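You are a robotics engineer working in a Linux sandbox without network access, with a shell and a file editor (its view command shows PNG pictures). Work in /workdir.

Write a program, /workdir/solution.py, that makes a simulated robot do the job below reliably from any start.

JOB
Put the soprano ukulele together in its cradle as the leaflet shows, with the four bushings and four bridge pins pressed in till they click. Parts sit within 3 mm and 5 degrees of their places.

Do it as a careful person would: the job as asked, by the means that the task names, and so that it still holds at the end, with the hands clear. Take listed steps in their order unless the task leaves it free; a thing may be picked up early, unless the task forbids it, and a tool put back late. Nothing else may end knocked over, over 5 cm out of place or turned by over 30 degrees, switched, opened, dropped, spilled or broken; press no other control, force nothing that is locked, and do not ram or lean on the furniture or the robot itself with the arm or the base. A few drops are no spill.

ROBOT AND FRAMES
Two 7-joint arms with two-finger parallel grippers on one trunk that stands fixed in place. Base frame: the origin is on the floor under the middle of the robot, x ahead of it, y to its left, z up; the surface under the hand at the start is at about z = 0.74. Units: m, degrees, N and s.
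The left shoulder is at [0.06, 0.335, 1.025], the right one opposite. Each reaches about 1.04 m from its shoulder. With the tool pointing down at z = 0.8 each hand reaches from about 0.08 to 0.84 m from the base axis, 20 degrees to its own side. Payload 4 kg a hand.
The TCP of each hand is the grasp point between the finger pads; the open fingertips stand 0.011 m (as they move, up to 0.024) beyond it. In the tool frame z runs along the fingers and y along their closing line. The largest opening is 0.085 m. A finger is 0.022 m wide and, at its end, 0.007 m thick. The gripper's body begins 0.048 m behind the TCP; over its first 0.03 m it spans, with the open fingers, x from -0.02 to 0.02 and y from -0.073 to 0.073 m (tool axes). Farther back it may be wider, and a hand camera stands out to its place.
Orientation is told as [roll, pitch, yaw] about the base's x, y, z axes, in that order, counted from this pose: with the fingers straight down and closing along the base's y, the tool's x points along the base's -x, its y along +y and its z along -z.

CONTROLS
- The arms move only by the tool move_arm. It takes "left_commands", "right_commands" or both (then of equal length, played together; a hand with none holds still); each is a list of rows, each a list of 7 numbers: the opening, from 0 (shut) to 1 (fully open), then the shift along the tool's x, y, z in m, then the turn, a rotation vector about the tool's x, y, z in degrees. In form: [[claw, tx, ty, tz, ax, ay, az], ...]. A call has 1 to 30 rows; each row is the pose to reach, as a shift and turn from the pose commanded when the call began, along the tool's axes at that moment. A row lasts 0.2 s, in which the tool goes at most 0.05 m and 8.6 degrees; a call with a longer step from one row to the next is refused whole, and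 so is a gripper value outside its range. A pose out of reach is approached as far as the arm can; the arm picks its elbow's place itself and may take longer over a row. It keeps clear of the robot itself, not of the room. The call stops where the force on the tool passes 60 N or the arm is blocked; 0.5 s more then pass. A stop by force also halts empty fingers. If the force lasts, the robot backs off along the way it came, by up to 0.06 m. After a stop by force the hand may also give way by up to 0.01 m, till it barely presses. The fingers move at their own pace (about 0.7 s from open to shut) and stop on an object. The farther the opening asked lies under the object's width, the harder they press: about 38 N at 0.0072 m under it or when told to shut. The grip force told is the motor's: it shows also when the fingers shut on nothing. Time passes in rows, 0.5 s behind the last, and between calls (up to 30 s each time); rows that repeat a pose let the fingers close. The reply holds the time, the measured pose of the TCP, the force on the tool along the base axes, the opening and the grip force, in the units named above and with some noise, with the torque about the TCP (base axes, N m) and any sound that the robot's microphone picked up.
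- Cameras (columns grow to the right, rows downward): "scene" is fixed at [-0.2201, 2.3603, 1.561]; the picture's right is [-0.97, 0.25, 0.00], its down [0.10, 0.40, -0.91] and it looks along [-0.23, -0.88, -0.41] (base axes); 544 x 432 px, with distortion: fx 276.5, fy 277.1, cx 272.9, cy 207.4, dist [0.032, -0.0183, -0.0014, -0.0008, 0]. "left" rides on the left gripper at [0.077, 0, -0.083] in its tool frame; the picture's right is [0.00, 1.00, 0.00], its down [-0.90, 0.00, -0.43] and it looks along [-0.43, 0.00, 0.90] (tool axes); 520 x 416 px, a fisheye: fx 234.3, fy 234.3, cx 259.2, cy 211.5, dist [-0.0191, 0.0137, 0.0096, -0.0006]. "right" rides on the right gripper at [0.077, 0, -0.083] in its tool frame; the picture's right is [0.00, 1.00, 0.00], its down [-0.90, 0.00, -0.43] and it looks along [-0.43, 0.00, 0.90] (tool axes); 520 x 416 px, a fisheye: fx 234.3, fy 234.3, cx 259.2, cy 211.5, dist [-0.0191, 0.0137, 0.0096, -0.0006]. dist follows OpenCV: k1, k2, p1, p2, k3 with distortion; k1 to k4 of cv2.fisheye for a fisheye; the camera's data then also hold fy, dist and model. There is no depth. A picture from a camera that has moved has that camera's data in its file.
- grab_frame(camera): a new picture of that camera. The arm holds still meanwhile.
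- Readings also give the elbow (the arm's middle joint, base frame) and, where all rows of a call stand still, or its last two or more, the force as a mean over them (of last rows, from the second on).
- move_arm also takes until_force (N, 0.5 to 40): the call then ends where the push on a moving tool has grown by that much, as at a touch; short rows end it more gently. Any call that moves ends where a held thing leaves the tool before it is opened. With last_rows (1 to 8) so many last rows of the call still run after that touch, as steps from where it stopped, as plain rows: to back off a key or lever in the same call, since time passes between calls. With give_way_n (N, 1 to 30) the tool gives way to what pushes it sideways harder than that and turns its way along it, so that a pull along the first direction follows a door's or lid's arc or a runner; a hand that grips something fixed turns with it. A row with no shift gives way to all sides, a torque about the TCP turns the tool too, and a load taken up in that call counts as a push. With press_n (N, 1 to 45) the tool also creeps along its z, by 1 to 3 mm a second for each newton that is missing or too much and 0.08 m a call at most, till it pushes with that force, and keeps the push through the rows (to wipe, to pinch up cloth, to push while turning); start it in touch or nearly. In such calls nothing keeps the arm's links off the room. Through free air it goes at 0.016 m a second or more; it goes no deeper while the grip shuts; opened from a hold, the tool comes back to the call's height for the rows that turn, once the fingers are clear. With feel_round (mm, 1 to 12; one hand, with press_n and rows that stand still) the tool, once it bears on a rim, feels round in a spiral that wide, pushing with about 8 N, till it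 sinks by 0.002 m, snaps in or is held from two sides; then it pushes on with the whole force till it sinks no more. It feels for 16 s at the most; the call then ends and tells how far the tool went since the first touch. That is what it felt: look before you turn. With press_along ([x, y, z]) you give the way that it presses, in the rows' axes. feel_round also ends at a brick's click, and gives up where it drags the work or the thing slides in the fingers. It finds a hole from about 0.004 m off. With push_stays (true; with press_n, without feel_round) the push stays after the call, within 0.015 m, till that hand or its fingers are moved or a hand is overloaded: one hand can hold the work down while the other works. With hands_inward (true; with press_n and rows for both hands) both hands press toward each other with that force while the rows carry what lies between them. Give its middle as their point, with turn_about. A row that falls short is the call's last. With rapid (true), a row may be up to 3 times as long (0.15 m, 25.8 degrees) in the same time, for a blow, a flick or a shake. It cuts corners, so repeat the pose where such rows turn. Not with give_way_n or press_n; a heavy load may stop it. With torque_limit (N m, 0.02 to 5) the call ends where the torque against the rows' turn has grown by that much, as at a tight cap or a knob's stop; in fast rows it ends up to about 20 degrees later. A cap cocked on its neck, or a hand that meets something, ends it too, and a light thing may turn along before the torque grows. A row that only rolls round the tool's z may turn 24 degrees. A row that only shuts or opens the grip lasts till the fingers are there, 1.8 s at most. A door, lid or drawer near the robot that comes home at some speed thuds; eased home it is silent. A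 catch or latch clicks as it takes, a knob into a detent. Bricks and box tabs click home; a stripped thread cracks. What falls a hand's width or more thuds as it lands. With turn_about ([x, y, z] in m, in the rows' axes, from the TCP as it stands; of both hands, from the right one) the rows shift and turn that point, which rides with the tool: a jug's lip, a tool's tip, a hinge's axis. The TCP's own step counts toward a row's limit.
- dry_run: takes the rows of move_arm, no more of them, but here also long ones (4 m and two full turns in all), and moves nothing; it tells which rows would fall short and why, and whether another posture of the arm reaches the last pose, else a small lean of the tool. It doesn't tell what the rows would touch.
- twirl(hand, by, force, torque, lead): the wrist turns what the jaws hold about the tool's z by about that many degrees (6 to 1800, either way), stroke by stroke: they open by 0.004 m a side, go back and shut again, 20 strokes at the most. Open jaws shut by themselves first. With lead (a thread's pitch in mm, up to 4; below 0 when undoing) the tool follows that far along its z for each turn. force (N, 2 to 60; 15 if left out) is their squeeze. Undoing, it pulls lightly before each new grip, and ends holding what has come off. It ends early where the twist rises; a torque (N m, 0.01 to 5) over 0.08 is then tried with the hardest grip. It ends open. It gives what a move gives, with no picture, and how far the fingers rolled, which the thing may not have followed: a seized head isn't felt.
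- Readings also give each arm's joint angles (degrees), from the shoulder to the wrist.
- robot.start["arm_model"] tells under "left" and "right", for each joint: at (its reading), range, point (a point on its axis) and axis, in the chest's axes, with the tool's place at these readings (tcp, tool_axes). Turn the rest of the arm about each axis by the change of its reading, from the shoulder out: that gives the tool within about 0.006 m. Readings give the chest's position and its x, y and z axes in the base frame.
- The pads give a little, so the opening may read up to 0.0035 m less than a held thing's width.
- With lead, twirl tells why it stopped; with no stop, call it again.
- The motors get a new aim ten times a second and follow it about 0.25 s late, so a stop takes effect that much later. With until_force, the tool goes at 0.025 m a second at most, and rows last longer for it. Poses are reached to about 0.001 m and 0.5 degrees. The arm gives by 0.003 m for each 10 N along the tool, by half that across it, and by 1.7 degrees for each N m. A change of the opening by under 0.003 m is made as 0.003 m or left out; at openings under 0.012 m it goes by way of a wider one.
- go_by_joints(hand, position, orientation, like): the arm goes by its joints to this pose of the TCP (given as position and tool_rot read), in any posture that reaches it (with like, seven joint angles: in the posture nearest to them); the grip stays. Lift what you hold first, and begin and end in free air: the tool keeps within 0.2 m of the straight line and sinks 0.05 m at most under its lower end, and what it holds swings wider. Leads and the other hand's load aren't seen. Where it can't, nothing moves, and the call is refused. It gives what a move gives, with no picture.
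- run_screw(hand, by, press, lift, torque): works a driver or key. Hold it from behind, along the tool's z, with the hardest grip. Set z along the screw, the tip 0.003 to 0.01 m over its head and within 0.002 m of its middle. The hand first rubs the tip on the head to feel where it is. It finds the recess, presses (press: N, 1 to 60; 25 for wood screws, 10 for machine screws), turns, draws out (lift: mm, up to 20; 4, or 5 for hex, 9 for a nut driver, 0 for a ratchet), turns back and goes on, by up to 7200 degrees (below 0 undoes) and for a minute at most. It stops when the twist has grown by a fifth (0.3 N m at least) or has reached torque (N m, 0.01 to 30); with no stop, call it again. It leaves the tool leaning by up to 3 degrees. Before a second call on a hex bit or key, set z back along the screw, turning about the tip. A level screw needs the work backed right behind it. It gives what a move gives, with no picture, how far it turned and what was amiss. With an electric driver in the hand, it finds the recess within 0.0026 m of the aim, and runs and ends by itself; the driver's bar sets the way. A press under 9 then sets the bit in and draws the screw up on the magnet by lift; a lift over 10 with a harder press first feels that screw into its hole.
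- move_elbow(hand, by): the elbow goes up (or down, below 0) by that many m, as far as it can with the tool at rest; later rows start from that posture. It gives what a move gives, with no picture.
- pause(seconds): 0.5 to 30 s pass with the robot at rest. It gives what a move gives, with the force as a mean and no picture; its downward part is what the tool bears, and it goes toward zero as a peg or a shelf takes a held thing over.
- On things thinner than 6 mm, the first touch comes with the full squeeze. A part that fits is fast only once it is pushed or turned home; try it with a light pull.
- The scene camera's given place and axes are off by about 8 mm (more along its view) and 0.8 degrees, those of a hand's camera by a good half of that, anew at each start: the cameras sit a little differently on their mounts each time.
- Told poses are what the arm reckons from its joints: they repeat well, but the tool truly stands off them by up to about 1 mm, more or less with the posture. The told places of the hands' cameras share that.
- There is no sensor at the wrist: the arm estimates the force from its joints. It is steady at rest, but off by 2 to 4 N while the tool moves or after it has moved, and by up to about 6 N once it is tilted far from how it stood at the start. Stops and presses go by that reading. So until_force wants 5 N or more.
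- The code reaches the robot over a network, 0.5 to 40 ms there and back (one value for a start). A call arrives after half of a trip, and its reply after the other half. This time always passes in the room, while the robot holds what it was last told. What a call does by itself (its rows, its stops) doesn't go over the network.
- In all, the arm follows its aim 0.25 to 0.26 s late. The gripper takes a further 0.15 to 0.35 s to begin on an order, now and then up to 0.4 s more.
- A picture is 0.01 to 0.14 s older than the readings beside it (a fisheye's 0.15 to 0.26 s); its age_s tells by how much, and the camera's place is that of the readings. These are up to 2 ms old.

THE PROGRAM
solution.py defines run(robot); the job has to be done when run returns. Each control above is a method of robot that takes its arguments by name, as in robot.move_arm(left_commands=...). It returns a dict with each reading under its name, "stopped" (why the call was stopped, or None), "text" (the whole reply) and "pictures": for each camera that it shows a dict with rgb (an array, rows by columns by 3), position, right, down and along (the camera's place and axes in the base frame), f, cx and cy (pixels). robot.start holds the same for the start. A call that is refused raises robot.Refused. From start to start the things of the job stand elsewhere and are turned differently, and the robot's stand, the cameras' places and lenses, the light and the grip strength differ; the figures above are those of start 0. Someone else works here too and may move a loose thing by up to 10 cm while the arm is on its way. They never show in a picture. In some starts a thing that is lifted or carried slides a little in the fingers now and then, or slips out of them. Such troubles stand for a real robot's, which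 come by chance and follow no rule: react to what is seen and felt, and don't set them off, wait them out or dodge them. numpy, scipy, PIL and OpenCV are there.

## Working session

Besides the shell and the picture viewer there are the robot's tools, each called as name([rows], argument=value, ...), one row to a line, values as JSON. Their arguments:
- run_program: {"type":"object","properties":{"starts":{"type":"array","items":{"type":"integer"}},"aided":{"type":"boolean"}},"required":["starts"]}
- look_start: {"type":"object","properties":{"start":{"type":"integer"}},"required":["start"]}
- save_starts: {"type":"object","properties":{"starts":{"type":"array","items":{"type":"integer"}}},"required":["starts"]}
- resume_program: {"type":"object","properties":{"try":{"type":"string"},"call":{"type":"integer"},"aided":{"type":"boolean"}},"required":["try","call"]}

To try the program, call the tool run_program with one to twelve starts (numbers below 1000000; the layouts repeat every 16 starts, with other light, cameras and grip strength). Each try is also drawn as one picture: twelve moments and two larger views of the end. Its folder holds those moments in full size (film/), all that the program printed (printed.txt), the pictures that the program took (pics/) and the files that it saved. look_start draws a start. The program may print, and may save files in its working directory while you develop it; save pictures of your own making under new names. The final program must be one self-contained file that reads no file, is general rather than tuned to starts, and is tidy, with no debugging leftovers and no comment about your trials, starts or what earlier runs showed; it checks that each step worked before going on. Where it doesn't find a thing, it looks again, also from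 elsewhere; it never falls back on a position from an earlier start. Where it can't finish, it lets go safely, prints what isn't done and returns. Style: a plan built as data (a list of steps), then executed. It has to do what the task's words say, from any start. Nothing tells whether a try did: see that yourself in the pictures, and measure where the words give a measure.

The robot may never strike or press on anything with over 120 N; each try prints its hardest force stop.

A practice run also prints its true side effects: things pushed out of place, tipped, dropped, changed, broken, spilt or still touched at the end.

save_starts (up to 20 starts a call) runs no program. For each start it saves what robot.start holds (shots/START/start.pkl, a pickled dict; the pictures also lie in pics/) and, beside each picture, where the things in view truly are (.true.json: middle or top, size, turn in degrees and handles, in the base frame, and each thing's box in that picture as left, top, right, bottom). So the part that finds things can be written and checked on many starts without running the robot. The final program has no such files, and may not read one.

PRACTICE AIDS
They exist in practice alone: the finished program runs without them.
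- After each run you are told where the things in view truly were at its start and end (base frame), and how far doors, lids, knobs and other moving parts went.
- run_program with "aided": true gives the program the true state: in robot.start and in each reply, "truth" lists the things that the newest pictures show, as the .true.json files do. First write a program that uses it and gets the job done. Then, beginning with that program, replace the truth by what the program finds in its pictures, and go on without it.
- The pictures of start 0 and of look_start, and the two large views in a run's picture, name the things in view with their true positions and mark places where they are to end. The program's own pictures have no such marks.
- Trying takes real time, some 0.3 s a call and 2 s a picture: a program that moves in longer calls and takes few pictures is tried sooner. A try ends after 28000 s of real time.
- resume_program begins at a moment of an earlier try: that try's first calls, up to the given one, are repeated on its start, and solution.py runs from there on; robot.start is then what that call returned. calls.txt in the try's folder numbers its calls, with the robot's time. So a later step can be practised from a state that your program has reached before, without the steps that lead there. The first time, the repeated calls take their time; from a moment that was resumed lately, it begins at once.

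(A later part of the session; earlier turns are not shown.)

```bash
cd /workdir && cat src/60_work* src/90_run*
```

```text
# ---------------------------------------------------------------- taking and fitting parts

@dataclass(eq=False)
class Joint:
    """A place that a part goes to."""
    name: str
    kind: Kind
    base: Kind
    landmarks: Shape        # what shows of the base when the part's turn comes
    seat: np.ndarray        # the part's pose in the base's frame
    entry: float            # how high over its seat the part meets its guides
    guided: float           # under this height its guides have surely taken it
    release: float = -2.0   # how far down the fingers take it
    push_at: float = 0.0    # the y on the part at which it is pressed home
    clicks: bool = False    # whether it has to be pressed in till it clicks
    part: Part = None


# part: its pose, spun to suit the grip; proper: whether it can be fitted with that grip
Grip = namedtuple("Grip", "tool opening part proper")


def upright_grip(kind, place):
    x, y, z, yaw = kind.grip
    return above(place @ turn(X, -kind.tip), x, y, z + fingertip(kind.width), yaw)


def reachable_grip(hand, kind, place):
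    """The tool's pose for taking a part, leaned as far as needed; its higher pad still reaches the usual depth."""
    upright = upright_grip(kind, place)
    tool = hand.leaning(upright, Z * fingertip(kind.width))
    pitch, roll = abs((inv(upright) @ tool)[2, :2])
    return pose((kind.width / 2 * roll - 11 * pitch) * upright[:3, 2]) @ tool


def proper_grips(hand, part):
    """The grips with which a part can be fitted, the handiest first."""
    kind = part.kind
    spins = [0] if kind.tip else range(0, 360, kind.period or 30)
    level = part.pose @ turn(Z, -heading(part.pose[:, 0])) if kind is BUSHINGS else part.pose
    places = sorted((level @ turn(Z, spin) for spin in spins), key=lambda T: -T[0, 0])
    return [Grip(reachable_grip(hand, kind, place @ slide @ slide), kind.width + play, place, True)
            for place in places for slide in kind.slides for play in (12, 6)]


def rough_grips(part):
    """Grips that only serve to get a pin away from something, the firmest first."""
    frame, grips = part.pose @ turn(X, -PINS.tip), []
    for yaw in sorted(range(0, 360, 10), key=lambda yaw: abs(np.sin(np.radians(2 * yaw))).round(3)):
        point = PIN_LENGTH * np.cos(np.radians(yaw))
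        low, high = min(-3.6, point - 1), max(3.6, point + 1)
        grips += [Grip(above(frame @ turn(Z, yaw), x, (low + high) / 2, PINS.grip[2] + fingertip(7)), high - low + 6,
                       part.pose, False) for x in (0, -5, 5, -8, 8)]
    return grips


def squared(kind, held):
    """A part's pose in the tool's frame once the pads have centred it and squared it up; a broad one keeps its list."""
    tip = shift(z=fingertip(kind.width))
    upright = upright_grip(kind, np.eye(4)) @ tip
    kept = (1, 0, 1, kind.width > 20, 1, 0)
    return tip @ inv(upright @ nudge(as_six(inv(upright) @ inv(held) @ tip) * kept))


def misfit(part, seat):
    """How far a part is from a pose: across and up in millimetres, and in degrees."""
    off = inv(seat) @ part.pose
    way = apply(off, part.kind.shape.middle) - part.kind.shape.middle
    period = part.kind.period
    spin = (roll_of(off) + period / 2) % period - period / 2 if period else 0
    return norm(way[:2]), way[2], np.hypot(angle_between(off[:3, 2], Z), spin)


class Work(Bench):
    """The assembly, one part at a time."""

    def __init__(self, robot):
        super().__init__(robot)
        self.body = None
        self.done = []                  # the joints that have their parts
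        self.blocked = []               # poses of the tool that the fingers could not get down to

    def base_of(self, joint):
        if self.body is None:
            self.body = Part(BODIES, self.board, fitted=True)
        return next(part for part in [self.body] + self.parts if part.kind is joint.base)

    def seat_of(self, joint):
        return self.base_of(joint).pose @ joint.seat

    def choose_grip(self, hand, part):
        """The handiest grip for which there is room; if it can be helped, one that keeps the part in sight."""
        relief = self.relief(without=part)
        grips = [grip for grip in proper_grips(hand, part) + (rough_grips(part) if part.kind is PINS else [])
                 if relief.leaves_room(grip.tool, grip.opening)]
        if not grips:
            raise Doubtful("there is no room for the fingers beside it")
        return min(grips, key=lambda grip: (
            sum(np.less(gap_between(grip.tool, tool), (6, 25)).all() for tool in self.blocked), not grip.proper,
            not relief.in_sight((grip.tool @ hand.mount)[:3, 3], part.middle)))

    def awkwardness(self, hand, part):
        try:
            return 0 if self.choose_grip(hand, part).proper else 1
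        except Trouble:
            return 2

    def examine(self, hand, part):
        """Looks at a loose part from straight above and from just short of taking it; returns the grip for it."""
        kind, views = part.kind, []
        for back, up in [(60, 35)] if kind is PINS else [(60, 35), (0, 16)]:
            grip = self.choose_grip(hand, part)
            spot = hand.in_reach(shift(z=up) @ grip.tool @ shift(x=-back), 719)
            while not self.relief().leaves_room(shift(z=-6) @ spot, grip.opening):
                spot = hand.in_reach(shift(z=4) @ spot, 719)
            if back:
                hand.travel(spot, self.height(CLEAR), grip.opening)
            else:
                self.go(hand, spot, grip.opening)
            views += witnesses([hand.look()], part.middle, self.relief(without=part))
            if views:
                if kind is PINS:
                    self.notice_pins(views[0], part.middle)
                seen = best_fit(views, kind.shape, part.pose, kind.slides, [3, 3, 1.5 if len(views) > 1 else 0.5, 0.3, 0.3, 5])
                note("examine", kind.name, seen, part.pose)
                if seen.scores[0] < 0.8 * kind.least or seen.scores[-1] < 0.5 * kind.least:
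                    raise Doubtful("it is not where it was seen")
                part.pose = seen.pose
        return self.choose_grip(hand, part)

    def feel_floor(self, hand, grip):
        """Lowers the open fingers onto what a pin lies on; returns the grip for that height."""
        if hand.lower(shift(z=-2) @ grip.tool, 6, pace=3) > 4:
            return grip
        hand.lower(shift(z=-2.5) @ hand.tool, 6, pace=1)
        rise = hand.tool[2, 3] - fingertip(hand.gap) + 4.3 - grip.part[2, 3]
        note("floor", rise, hand.force)
        hand.move(shift(z=rise) @ grip.tool)
        return grip._replace(tool=shift(z=rise) @ grip.tool, part=shift(z=rise) @ grip.part)

    def take(self, hand, part, grip):
        """Grips a part and lifts it off."""
        kind = part.kind
        self.go(hand, hand.in_reach(shift(z=14) @ grip.tool, 719), grip.opening)
        if kind is PINS:
            grip = self.feel_floor(hand, grip)
        else:
            hand.lower(grip.tool, 8, pace=4)
        if hand.tool[2, 3] > grip.tool[2, 3] + 2:
            self.blocked.append(grip.tool)
            raise Lost("something is in the way of the fingers")
        hand.fingers(0)
        note("grip", hand.gap, hand.tool[2, 3] - grip.tool[2, 3])
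        if hand.gap < 0.5 * kind.width:
            raise Lost("the fingers closed on nothing")
        part.pose, held = grip.part, inv(hand.tool) @ grip.part
        hand.load, hand.held, hand.least_gap = part, squared(kind, held) if grip.proper else held, 0.45 * kind.width
        hand.rise(12, pace=4, until_force=12)
        if hand.reply["stopped"]:
            hand.move(grip.tool)
            hand.fingers(grip.opening)
            raise Lost("it does not come away")

    def glide(self, hand, target):
        """Goes to over a pose of the tool, keeping low over all that is on the way."""
        relief, points = self.relief(without=hand.load), hand_underside(max(hand.gap, hand.opening))
        if hand.load:
            points = np.vstack([points, apply(hand.held, hand.load.kind.shape.bulk)])
        path = [hand.aim] + hand.way_to(target, pace=25)
        needs = [max(T[2, 3], T[2, 3] + 10 - min(relief.gap(apply(V, points)) for V in np.linspace(T, U, 4)))
                 for T, U in zip(path, path[1:] + path[-1:])]
        rows = np.arange(len(path))
        heights = (needs - 25 * np.maximum(abs(rows - rows[:, None] + 0.5) - 1.5, 0)).max(1)
        path = [hand.in_reach(at_height(T, height), 719) for T, height in zip(path, heights)]
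        hand.follow(hand.way_to(path[0]) + path[1:])

    def go(self, hand, target, opening=0):
        """Takes a hand and its load to a pose of the tool; a long part is turned only once it is there."""
        hand.opening = opening
        if hand.load and hand.load.kind.long and gap_between(hand.tool, target)[1] > 30:
            self.glide(hand, pose(target[:3, 3], hand.tool[:3, :3]))
        if norm((target - hand.aim)[:2, 3]) > 3 or gap_between(hand.aim, target)[1] > 3:
            self.glide(hand, target)
        hand.travel(target, hand.aim[2, 3])

    def lay_aside(self, hand, keep_clear=()):
        """Lays the held part on the nearest free stretch of the workboard or the table."""
        part, here = hand.load, hand.tool
        relief = Relief(self.board, [p for p in self.parts if p is not part] + list(keep_clear))
        corners = apply(here @ hand.held, part.kind.shape.corners) - here[:3, 3]
        patch = Plot(np.eye(4), *zip(corners.min(0)[:2] - 30, corners.max(0)[:2] + 30), 3).points
        spots = Plot(self.board, (-230, 130), (-420, 400), 10).points.reshape(-1, 3)
        for spot in spots[np.argsort(norm(spots - here[:3, 3]))]:
            floor = relief.under(patch + spot)
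            target = at_height(pose(spot, here[:3, :3]), floor.max() - corners[:, 2].min())
            if np.ptp(floor) < 1 and floor.max() < self.height(BOARD + 1) and relief.leaves_room(shift(z=2) @ target, 85):
                break
        self.go(hand, shift(z=10) @ target)
        hand.lower(shift(z=-3) @ target, 6, pace=2)
        part.pose = hand.tool @ hand.held
        hand.fingers(hand.gap + 10)
        hand.rise(25)

    def measure_hold(self, hand, taken, views):
        """Finds in some pictures how a part sits in the fingers."""
        kind = hand.load.kind
        pivot, starts = shift(z=fingertip(kind.width)), kind.slides[:3]
        spread = [1, 0.3, 0.4, 1, 2, 1] if kind.period == 360 else [1, 0, 0.3, 0, 0.5, 0]
        if kind is PINS:
            pivot, starts, spread = pose(taken[:3, 3]), [turn(X, tip) for tip in (5, 0, 10)], [1.5, 0.2, 0.15, 0, 4, 1]
        seen = best_fit([view.riding() for view in views], kind.in_hand or kind.shape, taken, starts, spread,
                        (4, 3, 2, 2), pivot)
        note("hold", kind.name, seen._replace(pose=hand.tool @ seen.pose), hand.tool @ taken, hand.tool @ pivot)
        hand.held = seen.pose if seen.score > 0.25 else taken

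    def bare(self, part, views):
        """Some pictures, less the parts that have been fitted on top of one."""
        later = [other for other in self.parts if other.fitted and other.pose[2, 3] > part.pose[2, 3] + 2]
        return [view.behind([s for other in later for s in other.kind.shape.solids_at(other.pose)]) for view in views]

    def measure_base(self, joint, views, covered=False):
        """Finds anew where a joint's base lies, and tells whether it showed; what has been fitted moves with it."""
        base = self.base_of(joint)
        level = self.height(sum(done.seat[2, 3] for done in self.done if done.part is base))
        guess = shift(*base.pose[:2, 3], base.pose[2, 3] if covered else level) @ turn(Z, heading(base.pose[:, 0]))
        seen = fit(self.bare(base, views), joint.landmarks, guess, [1.5, 1.5, 0.1 if covered else 0.7, 0.1, 0.1, 0.5])
        note("base", joint.base.name, seen, guess, self.seat_of(joint))
        if seen.score < 0.3:
            return False
        base.pose = seen.pose
        for done in self.done:
            if done.base is joint.base is not BODIES:
                done.part.pose = self.seat_of(done)
        return True

    def tool_at(self, hand, joint, height):
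        """The tool's pose when the held part is at a height over its seat."""
        return self.seat_of(joint) @ shift(z=height) @ inv(hand.held)

    def line_up(self, hand, joint, taken):
        """Brings the held part just over its place, and measures both until the pictures ask for no more change."""
        kind, views = joint.kind, []
        if kind is PINS:
            lookouts = [self.tool_at(hand, joint, joint.entry + 10) @ shift(0, y, z) for y, z in ((30, -82), (-30, -76))]
        else:
            lookouts = [self.tool_at(hand, joint, joint.entry + 22) @ (shift(y=45) if kind.long else shift(x=-60))]
        if hand.tool[2, 2] < -0.7:
            self.go(hand, self.upright(lookouts[0]) if kind is PINS else lookouts[0])
        for lookout in lookouts:
            if max(gap_between(hand.aim, lookout)) > 3:
                hand.move(lookout, settle=3)
            views.append(hand.look())
        self.measure_hold(hand, taken, views)
        hand.move(self.tool_at(hand, joint, joint.entry + 16))
        for _ in range(3):
            hand.poise(self.tool_at(hand, joint, joint.entry + (9 if kind is PINS else 6)), pace=4, until_force=8)
            entry, latest = self.tool_at(hand, joint, joint.entry), hand.look()
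            self.measure_hold(hand, taken, views + [latest] if kind is PINS else [latest])
            if not self.measure_base(joint, [view.behind(kind.shape.solids_at(view.tool @ hand.held))
                                             for view in views + [latest]]):
                raise Trouble(f"the {joint.base.name} is not where it was")
            if max(gap_between(entry, self.tool_at(hand, joint, joint.entry))) < 2.5:
                return

    def insert(self, hand, joint):
        """Lines the held part up with its place, tries lightly here and there till it goes in, and lets it go."""
        taken, hand.clicked = hand.held, False
        for offsets in joint.kind.tries:
            self.line_up(hand, joint, taken)
            for x, y, spin in offsets:
                seated = self.seat_of(joint) @ shift(x, y) @ turn(Z, spin) @ inv(hand.held)
                hand.poise(shift(z=joint.entry + 2) @ seated, pace=4)
                note("poised", as_six(inv(shift(z=joint.entry + 2) @ seated) @ hand.tool), hand.elbow)
                high = hand.lower(shift(z=joint.release) @ seated, 6) + joint.release
                note("lowered", x, y, spin, high, hand.force, as_six(inv(seated) @ hand.tool))
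                if high < joint.guided:
                    if high > joint.release + 2.3 and joint.clicks:
                        high = hand.lower(at_height(hand.tool, seated[2, 3] + joint.release), 9) + joint.release
                        note("again", high, hand.force, as_six(inv(seated) @ hand.tool))
                    joint.part, hand.load.pose = hand.load, hand.tool @ hand.held
                    hand.fingers(joint.kind.width + 7)
                    hand.rise(22)
                    return
                hand.move(at_height(hand.aim, seated[2, 3] + joint.entry + 3), pace=4, settle=0, until_force=8)
        raise Trouble("it does not go in")

    def upright(self, tool):
        """A pose that is pitched over, pitched back till the tool points down, a little higher."""
        return shift(z=25) @ pose(tool[:3, 3]) @ turn(Z, heading(tool[:3, 1]) - 90) @ DOWN

    def over_seat(self, joint, z):
        """The tool pointing down at a height over the spot at which a part is pressed."""
        frame = self.base_of(joint).pose @ pose(joint.seat[:3, 3])
        return above(frame, 0, joint.push_at, z, joint.kind.grip[3])

    def touch(self, hand, joint):
        """Sets the fingertips on a part, close astride a tuner's post; returns their pose were it home."""
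        opening = 6 if joint.kind is BUSHINGS else 0
        home = self.over_seat(joint, (3.7 if joint.kind is PINS else 0) + fingertip(opening))
        home = hand.leaning(home, Z * fingertip(opening), 712)
        hand.travel(shift(z=20) @ home, hand.tool[2, 3], 2 * opening)
        if opening:
            hand.lower(shift(z=3.5) @ home, 6, pace=4)
            hand.fingers(opening)
            note("astride", hand.tool[2, 3] - home[2, 3], hand.gap, hand.force, hand.reply[hand.side + "_grip_force"])
        hand.lower(shift(z=-3) @ home, 6, pace=2)
        note("touch", hand.tool[2, 3] - home[2, 3], hand.gap, hand.force)
        if hand.tool[2, 3] < home[2, 3] - 2.3:
            raise Lost("it is not in its place")
        return home

    def press(self, hand, home, forces):
        """Presses on what the fingers touch, ever harder until it clicks; tells whether it did."""
        for force in forces:
            high = hand.lower(shift(z=-20) @ home, force, pace=1) - 20
            note("pushed", force, high, hand.gap, hand.force, hand.reply[hand.side + "_grip_force"], hand.clicked)
            hand.move(hand.tool)
            if hand.clicked:
                break
        if hand.opening:
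            hand.fingers(20)
        hand.rise(22)
        return hand.clicked

    def look_at_place(self, hand, joint):
        """Two pictures of a part's place, from which its base is measured anew."""
        views = []
        for back in (0, 60):
            spot = hand.in_reach(self.over_seat(joint, 45) @ shift(x=-back), 712)
            hand.travel(spot, spot[2, 3], 70)
            views.append(hand.look())
        self.measure_base(joint, [view.behind(joint.kind.shape.solids_at(joint.part.pose)) for view in views],
                          joint.kind is not PINS)
        return views

    def inspect(self, joint, views):
        """Finds a part at its place in some pictures; returns its misfit."""
        kind, seat = joint.kind, self.seat_of(joint)
        spread = [1.5, 1.5, 3, 0, 0, 0] if joint.clicks else [1.5, 1.5, 3, 2, 2, 2]
        seen = fit(self.bare(joint.part, views), PIN_HEAD if kind is PINS else kind.shape, seat, spread)
        note("inspect", kind.name, seen, seat)
        if seen.score < 0.6 * kind.least:
            raise Lost("it does not show in its place")
        joint.part.pose = seen.pose
        return misfit(joint.part, seat)

    def settle_in(self, hand, joint):
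        """Checks a part that was let go in its place, and presses it down if it stands proud."""
        for force in (14, 25, None):
            across, up, angle = self.inspect(joint, self.look_at_place(hand, joint))
            note("misfit", across, up, angle)
            if across < 2 and abs(up) < (1.5 if force == 14 else 2.7) and angle < 3:
                return
            if force is None or across > 3.5 or angle > 15:
                raise Trouble("it does not sit in its place")
            self.press(hand, self.touch(hand, joint), [force])

    def click_in(self, hand, joint):
        """Presses a part that was let go in its place until it clicks."""
        if joint.kind is PINS:
            hand.move(self.upright(hand.tool))
        self.look_at_place(hand, joint)
        if not self.press(hand, self.touch(hand, joint), (26, 33, 40)):
            raise Trouble("it does not click")

    def fetch(self, hand, part):
        """Takes a part so that it can be fitted, moving it to a free place first if need be."""
        for _ in range(3):
            grip = self.examine(hand, part)
            self.take(hand, part, grip)
            if grip.proper:
                return
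            self.lay_aside(hand)
        raise Trouble("it cannot be got at")

    def let_go(self, hand):
        """Leaves a hand empty, pointing down and clear of the work."""
        if not hand.load:
            hand.fingers(hand.gap + 6)
        hand.rise(25)
        if hand.tool[2, 2] > -0.7:
            hand.move(self.upright(hand.tool))
        if hand.load:
            self.lay_aside(hand)

    def recover(self, hand, part, trouble):
        """Empties the hand after a mishap with a part, and looks for the part if it is gone."""
        print(f"The {part.kind.name}: {trouble}.")
        note("TROUBLE", as_six(inv(self.board) @ hand.tool))
        point = hand.tool[:3, 3]
        try:
            self.let_go(hand)
        except Lost as slip:
            return self.recover(hand, part, slip)
        if isinstance(trouble, Doubtful):
            self.doubts.append(part)
            point = part.middle
        if isinstance(trouble, Lost):
            self.parts.remove(part)
            self.search_near(part.kind, point)

    def assemble(self, joint):
        """Fits a part, starting anew whenever something goes wrong."""
        for _ in range(10):
            self.locate(joint.kind)
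            hand = self.take_hand(joint.kind.side)
            part = min(self.loose(joint.kind),
                       key=lambda part: (part is not joint.part, part.sureness < 0.25, self.awkwardness(hand, part)))
            try:
                self.fetch(hand, part)
                self.insert(hand, joint)
                (self.click_in if joint.clicks else self.settle_in)(hand, joint)
            except Trouble as trouble:
                self.recover(hand, part, trouble)
            else:
                part.pose, part.fitted = self.seat_of(joint), True
                self.done.append(joint)
                return
        raise Trouble("it went wrong every time")

    def make_way(self, joint):
        """Moves the pins that could not be got at once the part of a joint is in its place."""
        fitted = Part(joint.kind, self.seat_of(joint))
        for _ in range(6):
            pins = [pin for pin in self.loose(PINS) if (abs(apply(inv(fitted.pose), pin.middle)[:2] + (0, 145)) < (60, 155)).all()]
            if not pins:
                return
            hand = self.take_hand(PINS.side)
            try:
                self.take(hand, pins[0], self.examine(hand, pins[0]))
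                self.lay_aside(hand, [fitted])
            except Trouble as trouble:
                self.recover(hand, pins[0], trouble)

    def check(self, joints):
        """Looks whether some parts that lie close together still sit in their places."""
        hand = self.take_hand(joints[0].kind.side)
        hand.rise(30)
        views = self.look_at_place(hand, joints[0])
        for joint in joints:
            across, up, angle = misfit(joint.part, self.seat_of(joint)) if joint.kind is NECKS else self.inspect(joint, views)
            note("misfit", across, up, angle)
            if np.hypot(across, up) > 3 or angle > 5:
                print(f"{joint.name} has left its place")

    def stand_clear(self):
        for hand in self.hands.values():
            self.let_go(hand)
            self.park(hand)


# ---------------------------------------------------------------- the plan

def make_plan():
    """The steps in the leaflet's order, each as (what it achieves, action, arguments)."""
    joints = [
        Joint("the neck", NECKS, BODIES, BODY, shift(0, -73.2, 0), entry=39, guided=12, push_at=-12),
        Joint("the fretboard", FRETBOARDS, NECKS, NECK, shift(0, -171.6, 5), entry=5.6, guided=4.5, push_at=112),
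        Joint("the nut", NUTS, NECKS, HEAD, shift(0, -175.05, 7.4), entry=8.6, guided=3.2),
        *[Joint(f"bushing {n}", BUSHINGS, NECKS, HEAD, shift(x, y, 3.5), entry=15, guided=11, release=1.8, clicks=True)
          for n, (x, y) in enumerate(POSTS, 1)],
        Joint("the bridge", BRIDGES, BODIES, BODY, shift(0, 107, 8), entry=6, guided=2.5),
        Joint("the saddle", SADDLES, BRIDGES, BRIDGE, shift(0, -6.95, 4.5), entry=5.5, guided=2.5),
        *[Joint(f"pin {n}", PINS, BRIDGES, BRIDGE, shift(x, 5, 4.9) @ turn(Z, 5), entry=16.3, guided=14.3, release=7,
                clicks=True) for n, x in enumerate(STRINGS[::-1], 1)],
    ]
    return [
        ("find the body", Work.find_body),
        ("tune the left camera", Work.tune_camera, "left"),
        ("look over the left half of the bench", Work.survey, "left"),
        ("tune the right camera", Work.tune_camera, "right"),
        ("look over the right half of the bench", Work.survey, "right"),
        ("find the parts", Work.take_stock),
        ("make way for the neck", Work.make_way, joints[0]),
        *[(f"fit {joint.name}", Work.assemble, joint) for joint in joints],
        ("check the bushings, the nut and the fretboard", Work.check, joints[6:0:-1]),
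        ("check the bridge, the saddle, the pins and the neck", Work.check, joints[7:] + joints[:1]),
        ("take the hands away", Work.stand_clear),
    ]
```

```bash
cd /workdir && cat src/30_shapes* src/35_search* dev/harness.py dev/go.sh dev/build.sh dev/ed.py dev/pecks.py dev/track.py dev/show.py dev/crop.py
```

```text
# ---------------------------------------------------------------- the kit's shapes
# Every part has its own frame: x across the strings, y toward the tail, z up, origin on its top.

def line(a, b, count, mix, kind, trim=1.5):
    """Edge points from a to b in a level plane; outward is to the right of the way."""
    a, b = np.array(a, float), np.array(b, float)
    along = unit(b - a)
    points = np.linspace(a + trim * along, b - trim * along, count)
    return Edges(points, np.tile(along, (count, 1)), np.tile(np.cross(along, Z), (count, 1)), mix, kind)


def circle(x, y, radius, count, mix, kind, z=0.0):
    a = np.arange(count) * 2 * np.pi / count
    outward = np.c_[np.cos(a), np.sin(a), 0 * a]
    return Edges(radius * outward + (x, y, z), np.cross(Z, outward), outward, mix, kind)


def rectangle(x, y0, y1, mix, kind, count):
    return [line((-x, y0, 0), (x, y0, 0), count, mix, kind), line((x, y1, 0), (-x, y1, 0), count, mix, kind),
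            line((x, y0, 0), (x, y1, 0), 3, mix, kind, 0.9), line((-x, y1, 0), (-x, y0, 0), 3, mix, kind, 0.9)]


def mirrored(points):
    points = np.array(points, float)
    return np.vstack([points, points * (-1, 1, 1)])


def prism(half_outline, top, bottom):
    return mirrored([(x, y, z) for x, y in half_outline for z in (top, bottom)])


def rounded(sections):
    """A solid with a flat top through half ellipses, each given as (y, half width, depth)."""
    return mirrored([(width * np.cos(a), y, -depth * np.sin(a))
                     for y, width, depth in sections for a in np.radians(range(0, 91, 15))])


def lathed(profile, x=0.0, y=0.0):
    a = np.arange(24) * np.pi / 12
    return np.vstack([np.c_[x + r * np.cos(a), y + r * np.sin(a), z + 0 * a] for r, z in profile])


def finger_shape(gap):
    """The outline of the open fingertips, in the tool's frame turned over."""
    marks, tip = [], fingertip(gap)
    for side in (-1, 1):
        inner, outer = side * gap / 2, side * (gap / 2 + 8.3)
        for a, b, outward, count in (((-8, inner, tip), (5, inner, tip), Z, 8),
                                     ((-11, inner, tip - 3), (-11, inner, tip - 19), -side * Y, 8),
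                                     ((8.3, inner + 2 * side, tip), (8.3, outer - 2 * side, tip), Z, 3)):
            points = np.linspace(a, b, count)
            marks.append(Edges(apply(DOWN, points), apply(DOWN, np.tile(unit(points[1] - points[0]), (count, 1))),
                               apply(DOWN, np.tile(outward, (count, 1))), RED, RISE))
    return Shape(marks=merged(marks))


STRINGS = (-19.5, -6.5, 6.5, 19.5)
POSTS = [(x, y) for y in (-207.75, -242.8) for x in (16.15, -16.15)]

BODY_OUTLINE = [(0, -72.4), (20, -71.5), (40, -66), (53, -56), (59, -44), (61, -30), (58.6, -15), (53.6, 0),
                (50, 20), (52, 30), (59.6, 45), (69.4, 60), (77.4, 75), (83.4, 90), (84.5, 105), (82, 120),
                (74.6, 135), (65, 145), (52, 153), (34, 158), (0, 161)]
ROSETTE = [circle(0, 0, 21.75, 40, GREY, RISE), circle(0, 0, 24.9, 50, GREY, DARK_LINE),
           circle(0, 0, 32.5, 60, GREY, DARK_LINE)]
MORTISE = [line((10.85, -58.85, 0), (-10.85, -58.85, 0), 10, GREY, RISE, 2),
           line((7.2, -72, 0), (10.85, -58.85, 0), 6, GREY, RISE, 2),
           line((-10.85, -58.85, 0), (-7.2, -72, 0), 6, GREY, RISE, 2)]
BODY_HOLES = [circle(x, 112, 2.03, 12, GREY, RISE) for x in STRINGS]
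BODY = Shape(marks=merged(ROSETTE + MORTISE + BODY_HOLES))

NECK_SOLIDS = [
    Solid(rounded([(0, 21.05, 17), (-171.8, 17.3, 13.5)]), WOOD),
    Solid(mirrored([(6.4, 0, 0), (10.6, 13.95, 0), (3.7, 0, -39), (7.6, 12.5, -39)]), WOOD),
    Solid(rounded([(0, 21.05, 39), (-10, 20.8, 39), (-38, 20.2, 17)])),
    Solid(prism([(17.3, -171), (17.3, -184)], 0, -14)),
    Solid(prism([(17.3, -183), (25.75, -194.5), (28.6, -262.5), (13, -268.35), (0, -270.6)], -3.15, -13), WOOD),
]
NECK_KEYS = [Solid(prism([(47.5, y - 8), (47.5, y + 8)], -16, -24)) for _, y in POSTS[::2]]
NECK_DOWELS = [Solid(lathed([(1.8, 0), (1.8, 4.6), (1.1, 5.6)], 0, y)) for y in (-26.0, -92.8)]
NECK_POSTS = [Solid(lathed([(2.45, -3), (2.45, 11.6)], x, y)) for x, y in POSTS]
NECK = Shape(NECK_SOLIDS + NECK_KEYS + NECK_DOWELS + NECK_POSTS, spacing=3.0)
HEAD = Shape(NECK_SOLIDS[3:] + NECK_KEYS + NECK_POSTS,
             merged([circle(x, y, 2.45, 20, WOOD, RISE, 11.6) for x, y in POSTS]), 2.5)

FRETS = [345 * (1 - 2 ** (-k / 12)) for k in range(1, 16)]
FRETBOARD = Shape([Solid(prism([(17.25, 0), (21.9, 211)], 0, -5), ROSEWOOD)],
                  merged([line((-14, y, 0.5), (14, y, 0.5), 6, GREY, BRIGHT_LINE) for y in FRETS]
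                         + [circle(0, y, 2.1, 12, GREY, RISE) for y in (78.85, 145.6)]), 4.0)

BRIDGE = Shape([Solid(prism([(35.9, -12.85), (35.9, 12.85)], 0, -8), GREEN, RISE)],
               merged([circle(x, 5, 2.2, 10, RED, RISE) for x in STRINGS]
                      + [circle(x, 0, 2.0, 10, RED, RISE) for x in (-31, 31)]
                      + rectangle(27.5, -8.8, -5.1, RED, RISE, 14)))


def bone_block(length, width, height):
    """A white block, of which the top is much brighter than the sides."""
    return Shape([Solid(prism([(length / 2, -width / 2), (length / 2, width / 2)], 0, -height))],
                 merged(rectangle(length / 2, -width / 2, width / 2, BONE, FALL, int(length / 2))))


def held_bone_block(length, width, height):
    """The same between the fingers, where its ends show against what it is held over."""
    x, y = length / 2, width / 2
    return Shape(bone_block(length, width, height).solids,
                 merged([line((x, -y, -height), (x, y, -height), 9, BONE, FALL, 0.9),
                         line((-x, y, 0), (-x, -y, 0), 9, BONE, FALL, 0.9)]))


NUT_SIZE, SADDLE_SIZE = (34, 4.9, 11), (53.6, 2.9, 10)

BUSHING = Shape([Solid(lathed([(5.75, 0), (5.75, -6)]), BRASS), Solid(lathed([(6.65, -5.3), (6.65, -6.9)]), BRASS)],
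                [circle(0, 0, 3.05, 14, BRASS, RISE)], 1.0)

# A pin's origin is the middle of its ball; it points down.
PIN_LENGTH = 21.2
PIN_BALL = lathed([(3.45 * np.cos(a), 3.7 * np.sin(a)) for a in np.radians(range(-75, 91, 15))])
PIN_HEAD = Shape([Solid(PIN_BALL, BONE), Solid(lathed([(2.9, -3.9), (2.9, -4.9)]), BONE)], spacing=0.8)
PIN = Shape(PIN_HEAD.solids + [Solid(lathed([(1.85, -3), (1.55, -18.2), (0.9, -PIN_LENGTH)]), BONE)], spacing=0.8)
# In the fingers' shade its ball is darker than the body's top, and its point paler than the bridge.
HELD_PIN = Shape([Solid(PIN_BALL, RED, RISE), Solid(lathed([(3.45, 0), (3.45, -5)])),
                  Solid(lathed([(2.0, -3), (1.7, -19.4), (1.4, -20.8), (0.7, -21.6)]), GREY)], spacing=0.5)


# ---------------------------------------------------------------- searching in pictures

class Plot:
    """A level rectangle of the room, divided into square cells, on which pictures are laid out."""

    def __init__(self, frame, x_range, y_range, cell):
        self.frame, self.cell, self.corner = frame, cell, np.array([x_range[0], y_range[0]], float)
        x, y = np.meshgrid(np.arange(*x_range, cell), np.arange(*y_range, cell))
        self.points = apply(frame, np.dstack([x, y, 0 * x]))

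    def place(self, column, row, yaw=0.0):
        return self.frame @ shift(*(self.corner + np.array([column, row]) * self.cell)) @ turn(Z, yaw)

    def stencil(self, polygons, yaw, rim):
        """Some polygons turned about their origin, and a band of a width round them."""
        size = int((max(norm(np.array(p)).max() for p in polygons) + rim) / self.cell) + 2
        inner = np.zeros((2 * size + 1,) * 2, np.uint8)
        for polygon in polygons:
            corners = np.array(polygon) @ turn(Z, yaw)[:2, :2].T / self.cell + size
            cv2.fillPoly(inner, [np.int32(corners * 16)], 1, shift=4)
        distance = cv2.distanceTransform(1 - inner, cv2.DIST_L2, 3) * self.cell
        return np.float32(inner), np.float32((distance > 0) & (distance <= rim))

    def best(self, scores, yaws, count, apart):
        """The best places in a stack of score maps, one map for each yaw: (score, pose)."""
        top, found = np.max(scores, 0), []
        for _ in range(count):
            row, column = np.unravel_index(top.argmax(), top.shape)
            yaw = yaws[np.argmax([s[row, column] for s in scores])]
            found.append((float(top[row, column]), self.place(column, row, yaw)))
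            cv2.circle(top, (int(column), int(row)), int(apart / self.cell), -9, -1)
        return found


def mean_under(stencil, values, seen):
    """The mean of the seen values under a stencil, wherever it is put; unseen parts count for little."""
    total, area = (cv2.filter2D(np.float32(a), -1, stencil, borderType=cv2.BORDER_CONSTANT)
                   for a in (values * seen, seen))
    return total / np.maximum(area, 0.6 * stencil.sum())


def spot_body(view, height, near=None):
    """The likeliest place of the pale top with its dark sound hole: (score, pose)."""
    if near is None:
        plot, yaws = Plot(shift(z=height), (200, 1000), (-550, 550), 3.0), np.arange(-180, 180, 6)
    else:
        plot, yaws = Plot(near, (-130, 130), (-120, 200), 1.0), np.arange(-6, 7, 1.5)
    colours, seen = view.colours(plot.points)
    light = np.log(colours[..., 0] + colours[..., 1] + 8)
    light -= np.median(light[seen])
    hole, ring = plot.stencil([disc(19)], 0, 32)
    darkness = mean_under(ring, light, seen) - mean_under(hole, light, seen)
    scores = []
    for yaw in yaws:
        top, round_it = plot.stencil([both_sides(BODY_OUTLINE)], yaw, 15)
        paleness = mean_under(top, light, seen) - mean_under(round_it, light, seen)
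        scores.append(np.minimum(paleness + 0.3 * darkness, 2 * darkness))
    return plot.best(scores, yaws, 1, 50)[0]


Patch = namedtuple("Patch", "score pose view lying")


def spot(view, kind, lying, relief, floor, reach, count):
    """Scores and poses of patches that have a part's colour and outline, near a point of a floor."""
    corners = apply(lying, kind.shape.corners)
    breadth, length = np.sort(np.ptp(corners[:, :2], axis=0))
    cell = float(np.clip(length / 60, 1.2, 4))
    plot = Plot(pose(floor + 0.7 * corners[:, 2].max() * Z), (-reach, reach), (-reach, reach), cell)
    colours, seen = view.colours(plot.points)
    seen &= relief.on_bench(plot.points)
    tint = cv2.GaussianBlur(np.float32(np.log(colours + 6) @ kind.tint), (0, 0), 0.7)
    tint[~seen] = 9
    window = np.ones((int((breadth + 12) / cell) | 1,) * 2, np.uint8)
    contrast = np.minimum((tint - cv2.morphologyEx(tint, cv2.MORPH_OPEN, window)) / 0.4, 1) * seen
    outlines = [hull(apply(lying, solid.corners)) for solid in kind.shape.solids if solid not in NECK_KEYS]
    yaws = np.arange(0, 360, np.degrees(6 * cell / length))
    if kind.period == 180 or length < breadth + 1:
        yaws = yaws[yaws < (kind.period or 1)]
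    scores = []
    for yaw in yaws:
        inner, rim = plot.stencil(outlines, yaw, 3 + cell)
        scores.append(cv2.filter2D(contrast, -1, inner / inner.sum() - rim / rim.sum(), borderType=cv2.BORDER_CONSTANT))
    return [found for found in plot.best(scores, yaws, count, 0.4 * length + 4) if found[0] > 0.2]


def shows(patch, part):
    """Whether a patch lies on the picture of a part."""
    outline = hull(patch.view.pixels(apply(part.pose, part.kind.shape.corners)))
    return cv2.pointPolygonTest(np.float32(outline), patch.view.pixels(patch.pose[:3, 3]).tolist(), True) > -3


def settlings(patch, kind, relief):
    """The poses in which a part would rest on something and be seen as a patch."""
    eye, top = patch.view.camera[:3, 3], 0.7 * apply(patch.lying, kind.shape.corners)[:, 2].max()
    sight = patch.pose[:3, 3] - eye
    flips = (0, 180) if kind.period == 360 or kind is PINS else (0,)
    found = []
    for floor in np.unique(relief.under(Plot(pose(patch.pose[:3, 3]), (-90, 90), (-90, 90), 2.5).points).round()):
        place = pose(eye + sight * (floor + top - eye[2]) / sight[2] - top * Z, patch.pose[:3, :3])
        borne = abs(relief.under(apply(place @ patch.lying, kind.shape.corners)) - floor) < 1.5
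        if borne.mean() > 0.25:
            found += [place @ turn(Z, flip) @ patch.lying for flip in flips]
    return found


def witnesses(views, point, relief):
    """The pictures that have a point in sight, the nearest first."""
    able = [v for v in views if v.sees(apply(inv(v.camera), point)) and relief.in_sight(v.camera[:3, 3], point)]
    return sorted(able, key=lambda view: norm(view.camera[:3, 3] - point))


def confirm(views, kind, guess):
    return best_fit(views, kind.shape, guess, kind.slides, [3, 3, 1.5, 0.3, 0.3, 5], (7, 5, 3, 2, 2))


def in_holders(views, kind, relief):
    """The parts of a kind, not known yet, that some pictures show in the workboard's holders."""
    found = []
    for holder in kind.holders:
        guess = relief.board @ shift(*holder)
        able = witnesses(views, apply(guess, kind.shape.middle * (1, 1, 0)), relief)
        if able and all(norm(part.pose[:3, 3] - guess[:3, 3]) > 8 for part in relief.parts):
            seen = confirm(able[:2], kind, guess)
            if seen.score > kind.least:
                found.append(Part(kind, seen.pose))
    return found


def lookalikes(kind, relief, decoys):
    """Solids round all that is known and could be taken for a part of a kind."""
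    solids = [apply(relief.board, lathed([(34, 0)]))]
    for part in relief.parts + [decoy for decoy in decoys if decoy.kind is kind]:
        if part.kind.tint == kind.tint:
            solids += part.kind.shape.solids_at(part.pose)
        elif kind.tint != REDDISH:
            solids += [apply(part.pose, corners) for corners in part.kind.glints]
    return solids


def lying_about(views, kind, wanted, relief, decoys=(), floor=None, reach=260):
    """Up to so many parts of a kind that some pictures show and that are not known yet, the surest first."""
    patches = []
    for view in views:
        centre = np.r_[view.camera[:2, 3], relief.board[2, 3] + BOARD] if floor is None else floor
        masked = view.behind(lookalikes(kind, relief, decoys))
        for tip in kind.lyings:
            patches += [Patch(score, place, view, kind.lying(tip))
                        for score, place in spot(masked, kind, kind.lying(tip), relief, centre, reach, wanted + 5)]
    patches.sort(key=lambda patch: -patch.score)
    found = []
    while patches and (len(found) < wanted or patches[0].score > found[wanted - 1].sureness):
        first = patches[0]
        alike = [p for p in patches if p.view is first.view and norm(p.pose[:3, 3] - first.pose[:3, 3]) < 8]
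        others = [view for view in views if view is not first.view]
        fits = [confirm([first.view] + witnesses(others, apply(guess, kind.shape.middle), relief)[:1], kind, guess)
                for patch in alike for guess in settlings(patch, kind, relief)]
        patches = [p for p in patches if not any(p is q for q in alike)]
        best = max(fits, key=lambda f: f.score, default=None)
        part = best and Part(kind, best.pose, sureness=first.score * best.score)
        if part and best.score > kind.least and not any(part.overlaps(other) for other in relief.parts):
            patches = [p for p in patches if not shows(p, part)]
            found = sorted(found + [part], key=lambda item: -item.sureness)
    return found[:wanted]


# ---- dev harness
import pickle as _pk, time as _tm, traceback as _tb, sys as _sys, io as _io
np.set_printoptions(precision=2, suppress=True, linewidth=200)
LOG = []; DEV = {}; _NOTES = open('notes.txt', 'w'); _R = {}; _TRACE = open('trace.txt', 'w')
def _fmt(a):
    if isinstance(a, (float, np.floating)): return '%.2f' % a
    return str(a)
def note(*a):
    a = list(a)
    for i, x in enumerate(a):
        if isinstance(x, Fit):
            G = a[i + 1]; axes = a[i + 2] if len(a) > i + 2 else G
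            a = a[:i] + [as_six(inv(axes) @ x.pose @ inv(G) @ axes), x.scores, '#%d' % (len(LOG) - 1)]
            LOG[-1].setdefault('fits', []).append((a[0], a[1], x.pose, G)); break
    r = _R.get('r')
    _NOTES.write('%4d %6.1f ' % (r.n if r else 0, r.t if r else 0) + ' '.join(map(_fmt, a)) + '\n'); _NOTES.flush()
_print = print
def print(*a):
    _print(*a); note('PRINT', *a)
def _logged_look(self):
    g = self.robot.grab_frame(camera=self.side)
    view = View(g['pictures'][self.side], self)
    self.tool = view.tool
    view.entry = dict(side=self.side, pic=g['pictures'][self.side], gap=self.gap, truth=g.get('truth'), mount=self.mount, told_mount=self.told_mount, balance=self.balance, t=self.reply.get('t'), n=len(LOG))
    LOG.append(view.entry)
    return view
Hand.look = _logged_look
def dump(**more):
    _pk.dump((LOG, more), open('log.pkl', 'wb'))
def truth(reply, name):
    return [(t['centre'], t['yaw'], t['tilt']) for t in reply.get('truth') or [] if name in t['name']]
class _Counting:
    """wraps the robot: counts calls, notes sounds and stops"""
    def __init__(s, robot): s._r = robot; s.n = 0; s.t = 0; s.start = robot.start; s.Refused = robot.Refused; _R['r'] = s
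    def __getattr__(s, k):
        f = getattr(s._r, k)
        def g(*a, **kw):
            r = f(*a, **kw); s.n += 1; s.t = r.get('t', s.t)
            ex = [l[:230] for l in r['text'].split('\n') if not l.startswith(('left_', 'right_', 'chest', 't:')) and 'joints allow' not in l and 'changed by as much' not in l and k != 'grab_frame']
            if ex: note('   >', *ex)
            side = 'left' if 'left_commands' in kw or kw.get('hand') == 'left' else 'right'
            if k != 'grab_frame':
                rows = kw.get(side + '_commands', [[0]])
                _TRACE.write('%4d %6.1f %s %s rows %d open %.1f %s | pos %s rot %s gap %.1f grip %.0f F %s elb %.0f j %s\n' % (s.n, s.t, k[:5], side[0], len(rows), rows[-1][0] * 85,
                    {a: b for a, b in kw.items() if a in ('until_force', 'press_n')} or '', np.array(r[side + '_position']) * 1000, np.array(r[side + '_tool_rot']),
                    r[side + '_finger_gap'] * 1000, r[side + '_grip_force'], np.array(r[side + '_ft_force']), r[side + '_elbow'][2] * 1000, np.round(r[side + '_joint angles']).astype(int))); _TRACE.flush()
            return r
        return g
def _kinds(): return {k.name: k for k in KINDS + [BODIES]}
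def save_state(b, plan, name):
    P = lambda p: (p.kind.name, p.pose, p.fitted)
    d = dict(board=b.board, body=b.body.pose if b.body else None, parts=[P(p) for p in b.parts], call=_R['r'].n,
             joints={s[0]: b.parts.index(s[2].part) for s in plan if s[1] is Work.assemble and s[2].part in b.parts},
             hands={k: {a: v for a, v in h.__dict__.items() if a not in ('robot', 'reply', 'first_view', 'arm', 'load')} | {'arm': h.arm.__dict__} for k, h in b.hands.items()})
    _pk.dump(d, open('state_%s.pkl' % name, 'wb'))
def load_state(robot, plan, path):
    d = _pk.load(open(path, 'rb')); b = Work.__new__(Work); K = _kinds()
    b.board = d['board']; b.body = None if d['body'] is None else Part(BODIES, d['body'], True); b.doubts = []; b.views = []; b.done = []; b.blocked = []
    b.parts = [Part(K[n], T, f) for n, T, f in d['parts']]; b.hands = {}; robot.n = d['call']
    for s in plan:
        if s[0] in d['joints']: s[2].part = b.parts[d['joints'][s[0]]]; b.done += [s[2]] * s[2].part.fitted
    r = robot.pause(seconds=0.5)
    for k, hd in d['hands'].items():
        h = Hand.__new__(Hand); h.__dict__.update(hd); h.arm = Arm.__new__(Arm); h.arm.__dict__.update(hd['arm']); h.robot = robot; h.load = h.held = None; h.read(r); b.hands[k] = h
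    return b
def rel(A, B): return as_six(inv(A) @ B)
def dev_run(robot, resume=None, first=0, last=99):
    """resume: run folder whose state before step `first` is loaded"""
    robot = _Counting(robot); plan = make_plan(); t0 = _tm.time()
    work = load_state(robot, plan, '/workdir/runs/%s/state_%02d.pkl' % (resume, first)) if resume else Work(robot)
    try:
        for n, (what, action, *arguments) in enumerate(plan):
            if first <= n <= last:
                if n >= 6: save_state(work, plan, '%02d' % n)
                note('==== step', n, what, 'real %.0f' % (_tm.time() - t0))
                action(work, *arguments)
                if action is Work.take_stock: note([(p.kind.name, rel(work.board, p.pose)[:3].round().tolist(), round(p.sureness, 2)) for p in work.parts if p.sureness < 1])
        save_state(work, plan, '%02d' % (min(last, len(plan) - 1) + 1))
    except Exception:
        note(_tb.format_exc()); _print('step', n, _tb.format_exc()[-120:])
    finally:
        dump(body=work.board)
    return work, plan
#!/bin/bash
# usage: go.sh [run first [last [DEV]]]
cd /workdir
if [ -z "$1" ]; then printf 'def run(robot):\n    dev_run(robot)\n' > dev/r.py
else printf 'def run(robot):\n    DEV.update(%s)\n    dev_run(robot, "%s", %d, %d)\n' "${4:-dict()}" "$(basename runs/$1*)" $2 ${3:-99} > dev/r.py
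python3 -c "import pickle,glob;print(glob.glob('runs/$1*')[0][5:], 'call', pickle.load(open(glob.glob('runs/$1*/state_%02d.pkl'%$2)[0],'rb'))['call'])"; fi
dev/build.sh 90 dev/harness.py dev/r.py
#!/bin/bash
# usage: build.sh upto extra...
cd /workdir; up=$1; shift
files=$(ls src/[0-9]*.py | awk -v u=$up '{n=substr($0,5,2); if (n<=u) print}')
cat $files "$@" > solution.py; python3 -m py_compile solution.py && wc -l solution.py
def sub(path, old, new):
    s=open(path).read(); assert s.count(old)==1, (path, old[:60], s.count(old)); open(path,'w').write(s.replace(old,new))
def between(path, a, b, new):
    s=open(path).read(); i=s.index(a); j=s.index(b,i) if b else len(s); open(path,'w').write(s[:i]+new+s[j:])
import sys,glob,re
from collections import defaultdict
D=defaultdict(list)
for pat in sys.argv[1].split(','):
  for f in sorted(glob.glob('/workdir/runs/%s*/notes.txt'%pat)):
    step=None; cur=[]
    for l in list(open(f))+['0 0 ==== step 99 x real']:
        if '==== step' in l:
            if cur: D[step].append(f.split('/')[-2].replace('_start','s')+' '+' '.join(cur))
            step=re.sub(r'\d','',l.split('step')[1].split('real')[0]).replace('fit','').replace('the','').strip(); cur=[]
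        elif ' lowered ' in l:
            w=l.split('lowered')[1].split('[')[0].split(); cur.append('(%s)%.1f'%(','.join('%g'%round(float(a),1) for a in w[:-1]),float(w[-1])))
        elif 'PRINT' in l: cur.append('!'+l.split(':')[-1].strip()[:14].replace(' ','_'))
for k,v in D.items():
    if len(sys.argv)>2 and k not in sys.argv[2].split(','): continue
    print('==',k)
    easy=[x for x in v if len(x.split())==2]
    print('  first try:',len(easy),' '.join(x.split(')')[-1] for x in easy))
    for x in v:
        if x not in easy: print('  ',x[:330])
import sys,glob,pickle,numpy as np
LOG,more=pickle.load(open(glob.glob('/workdir/runs/%s*/log.pkl'%sys.argv[1])[0],'rb'))
for name in sys.argv[2].split(','):
    last=None; out=[]
    for e in LOG:
        ts=[(np.round(np.array(t['centre'])*1000).astype(int).tolist(),t['yaw'],t['tilt']) for t in e['truth'] or [] if t['name'].endswith(name)]
        if ts and ts!=last: out.append('#%d %s'%(e['n'],' '.join('%d,%d,%d/%d/%d'%(*c,y,t) for c,y,t in ts))); last=ts
    print(name,' | '.join(out))
import sys; sys.path.insert(0,'dev')
from devtools import *
m=load(); V,more=replay(m,sys.argv[1]); ims=[]; K={k.name:k for k in m.KINDS+[m.BODIES]}
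size=int(sys.argv[3]) if len(sys.argv)>3 else 520; only=sys.argv[4] if len(sys.argv)>4 else None
for n in map(int,sys.argv[2].split(',')):
    v=V[n]; items=[(K[name].shape,T) for tag,name,T,G in v.entry.get('fits',[]) if only in (None,tag,name)]
    ims.append(overlay(m,v,items,size=size,pad=25,box=None if items else (0,0,519,415)))
mont(ims,min(len(ims),1600//size),'v/a.png',labels=sys.argv[2].split(','))
import sys; sys.path.insert(0,'dev')
from devtools import *
m=load(); V,more=replay(m,sys.argv[1]); box=eval(sys.argv[3]); ns=list(map(int,sys.argv[2].split(','))); cols=int(sys.argv[4]) if len(sys.argv)>4 else len(ns)
sc=min(1600/cols/(box[2]-box[0]),900/(box[3]-box[1]))
mont([overlay(m,V[n],[],sc=sc,box=box) for n in ns],cols,'v/a.png',labels=ns)
```

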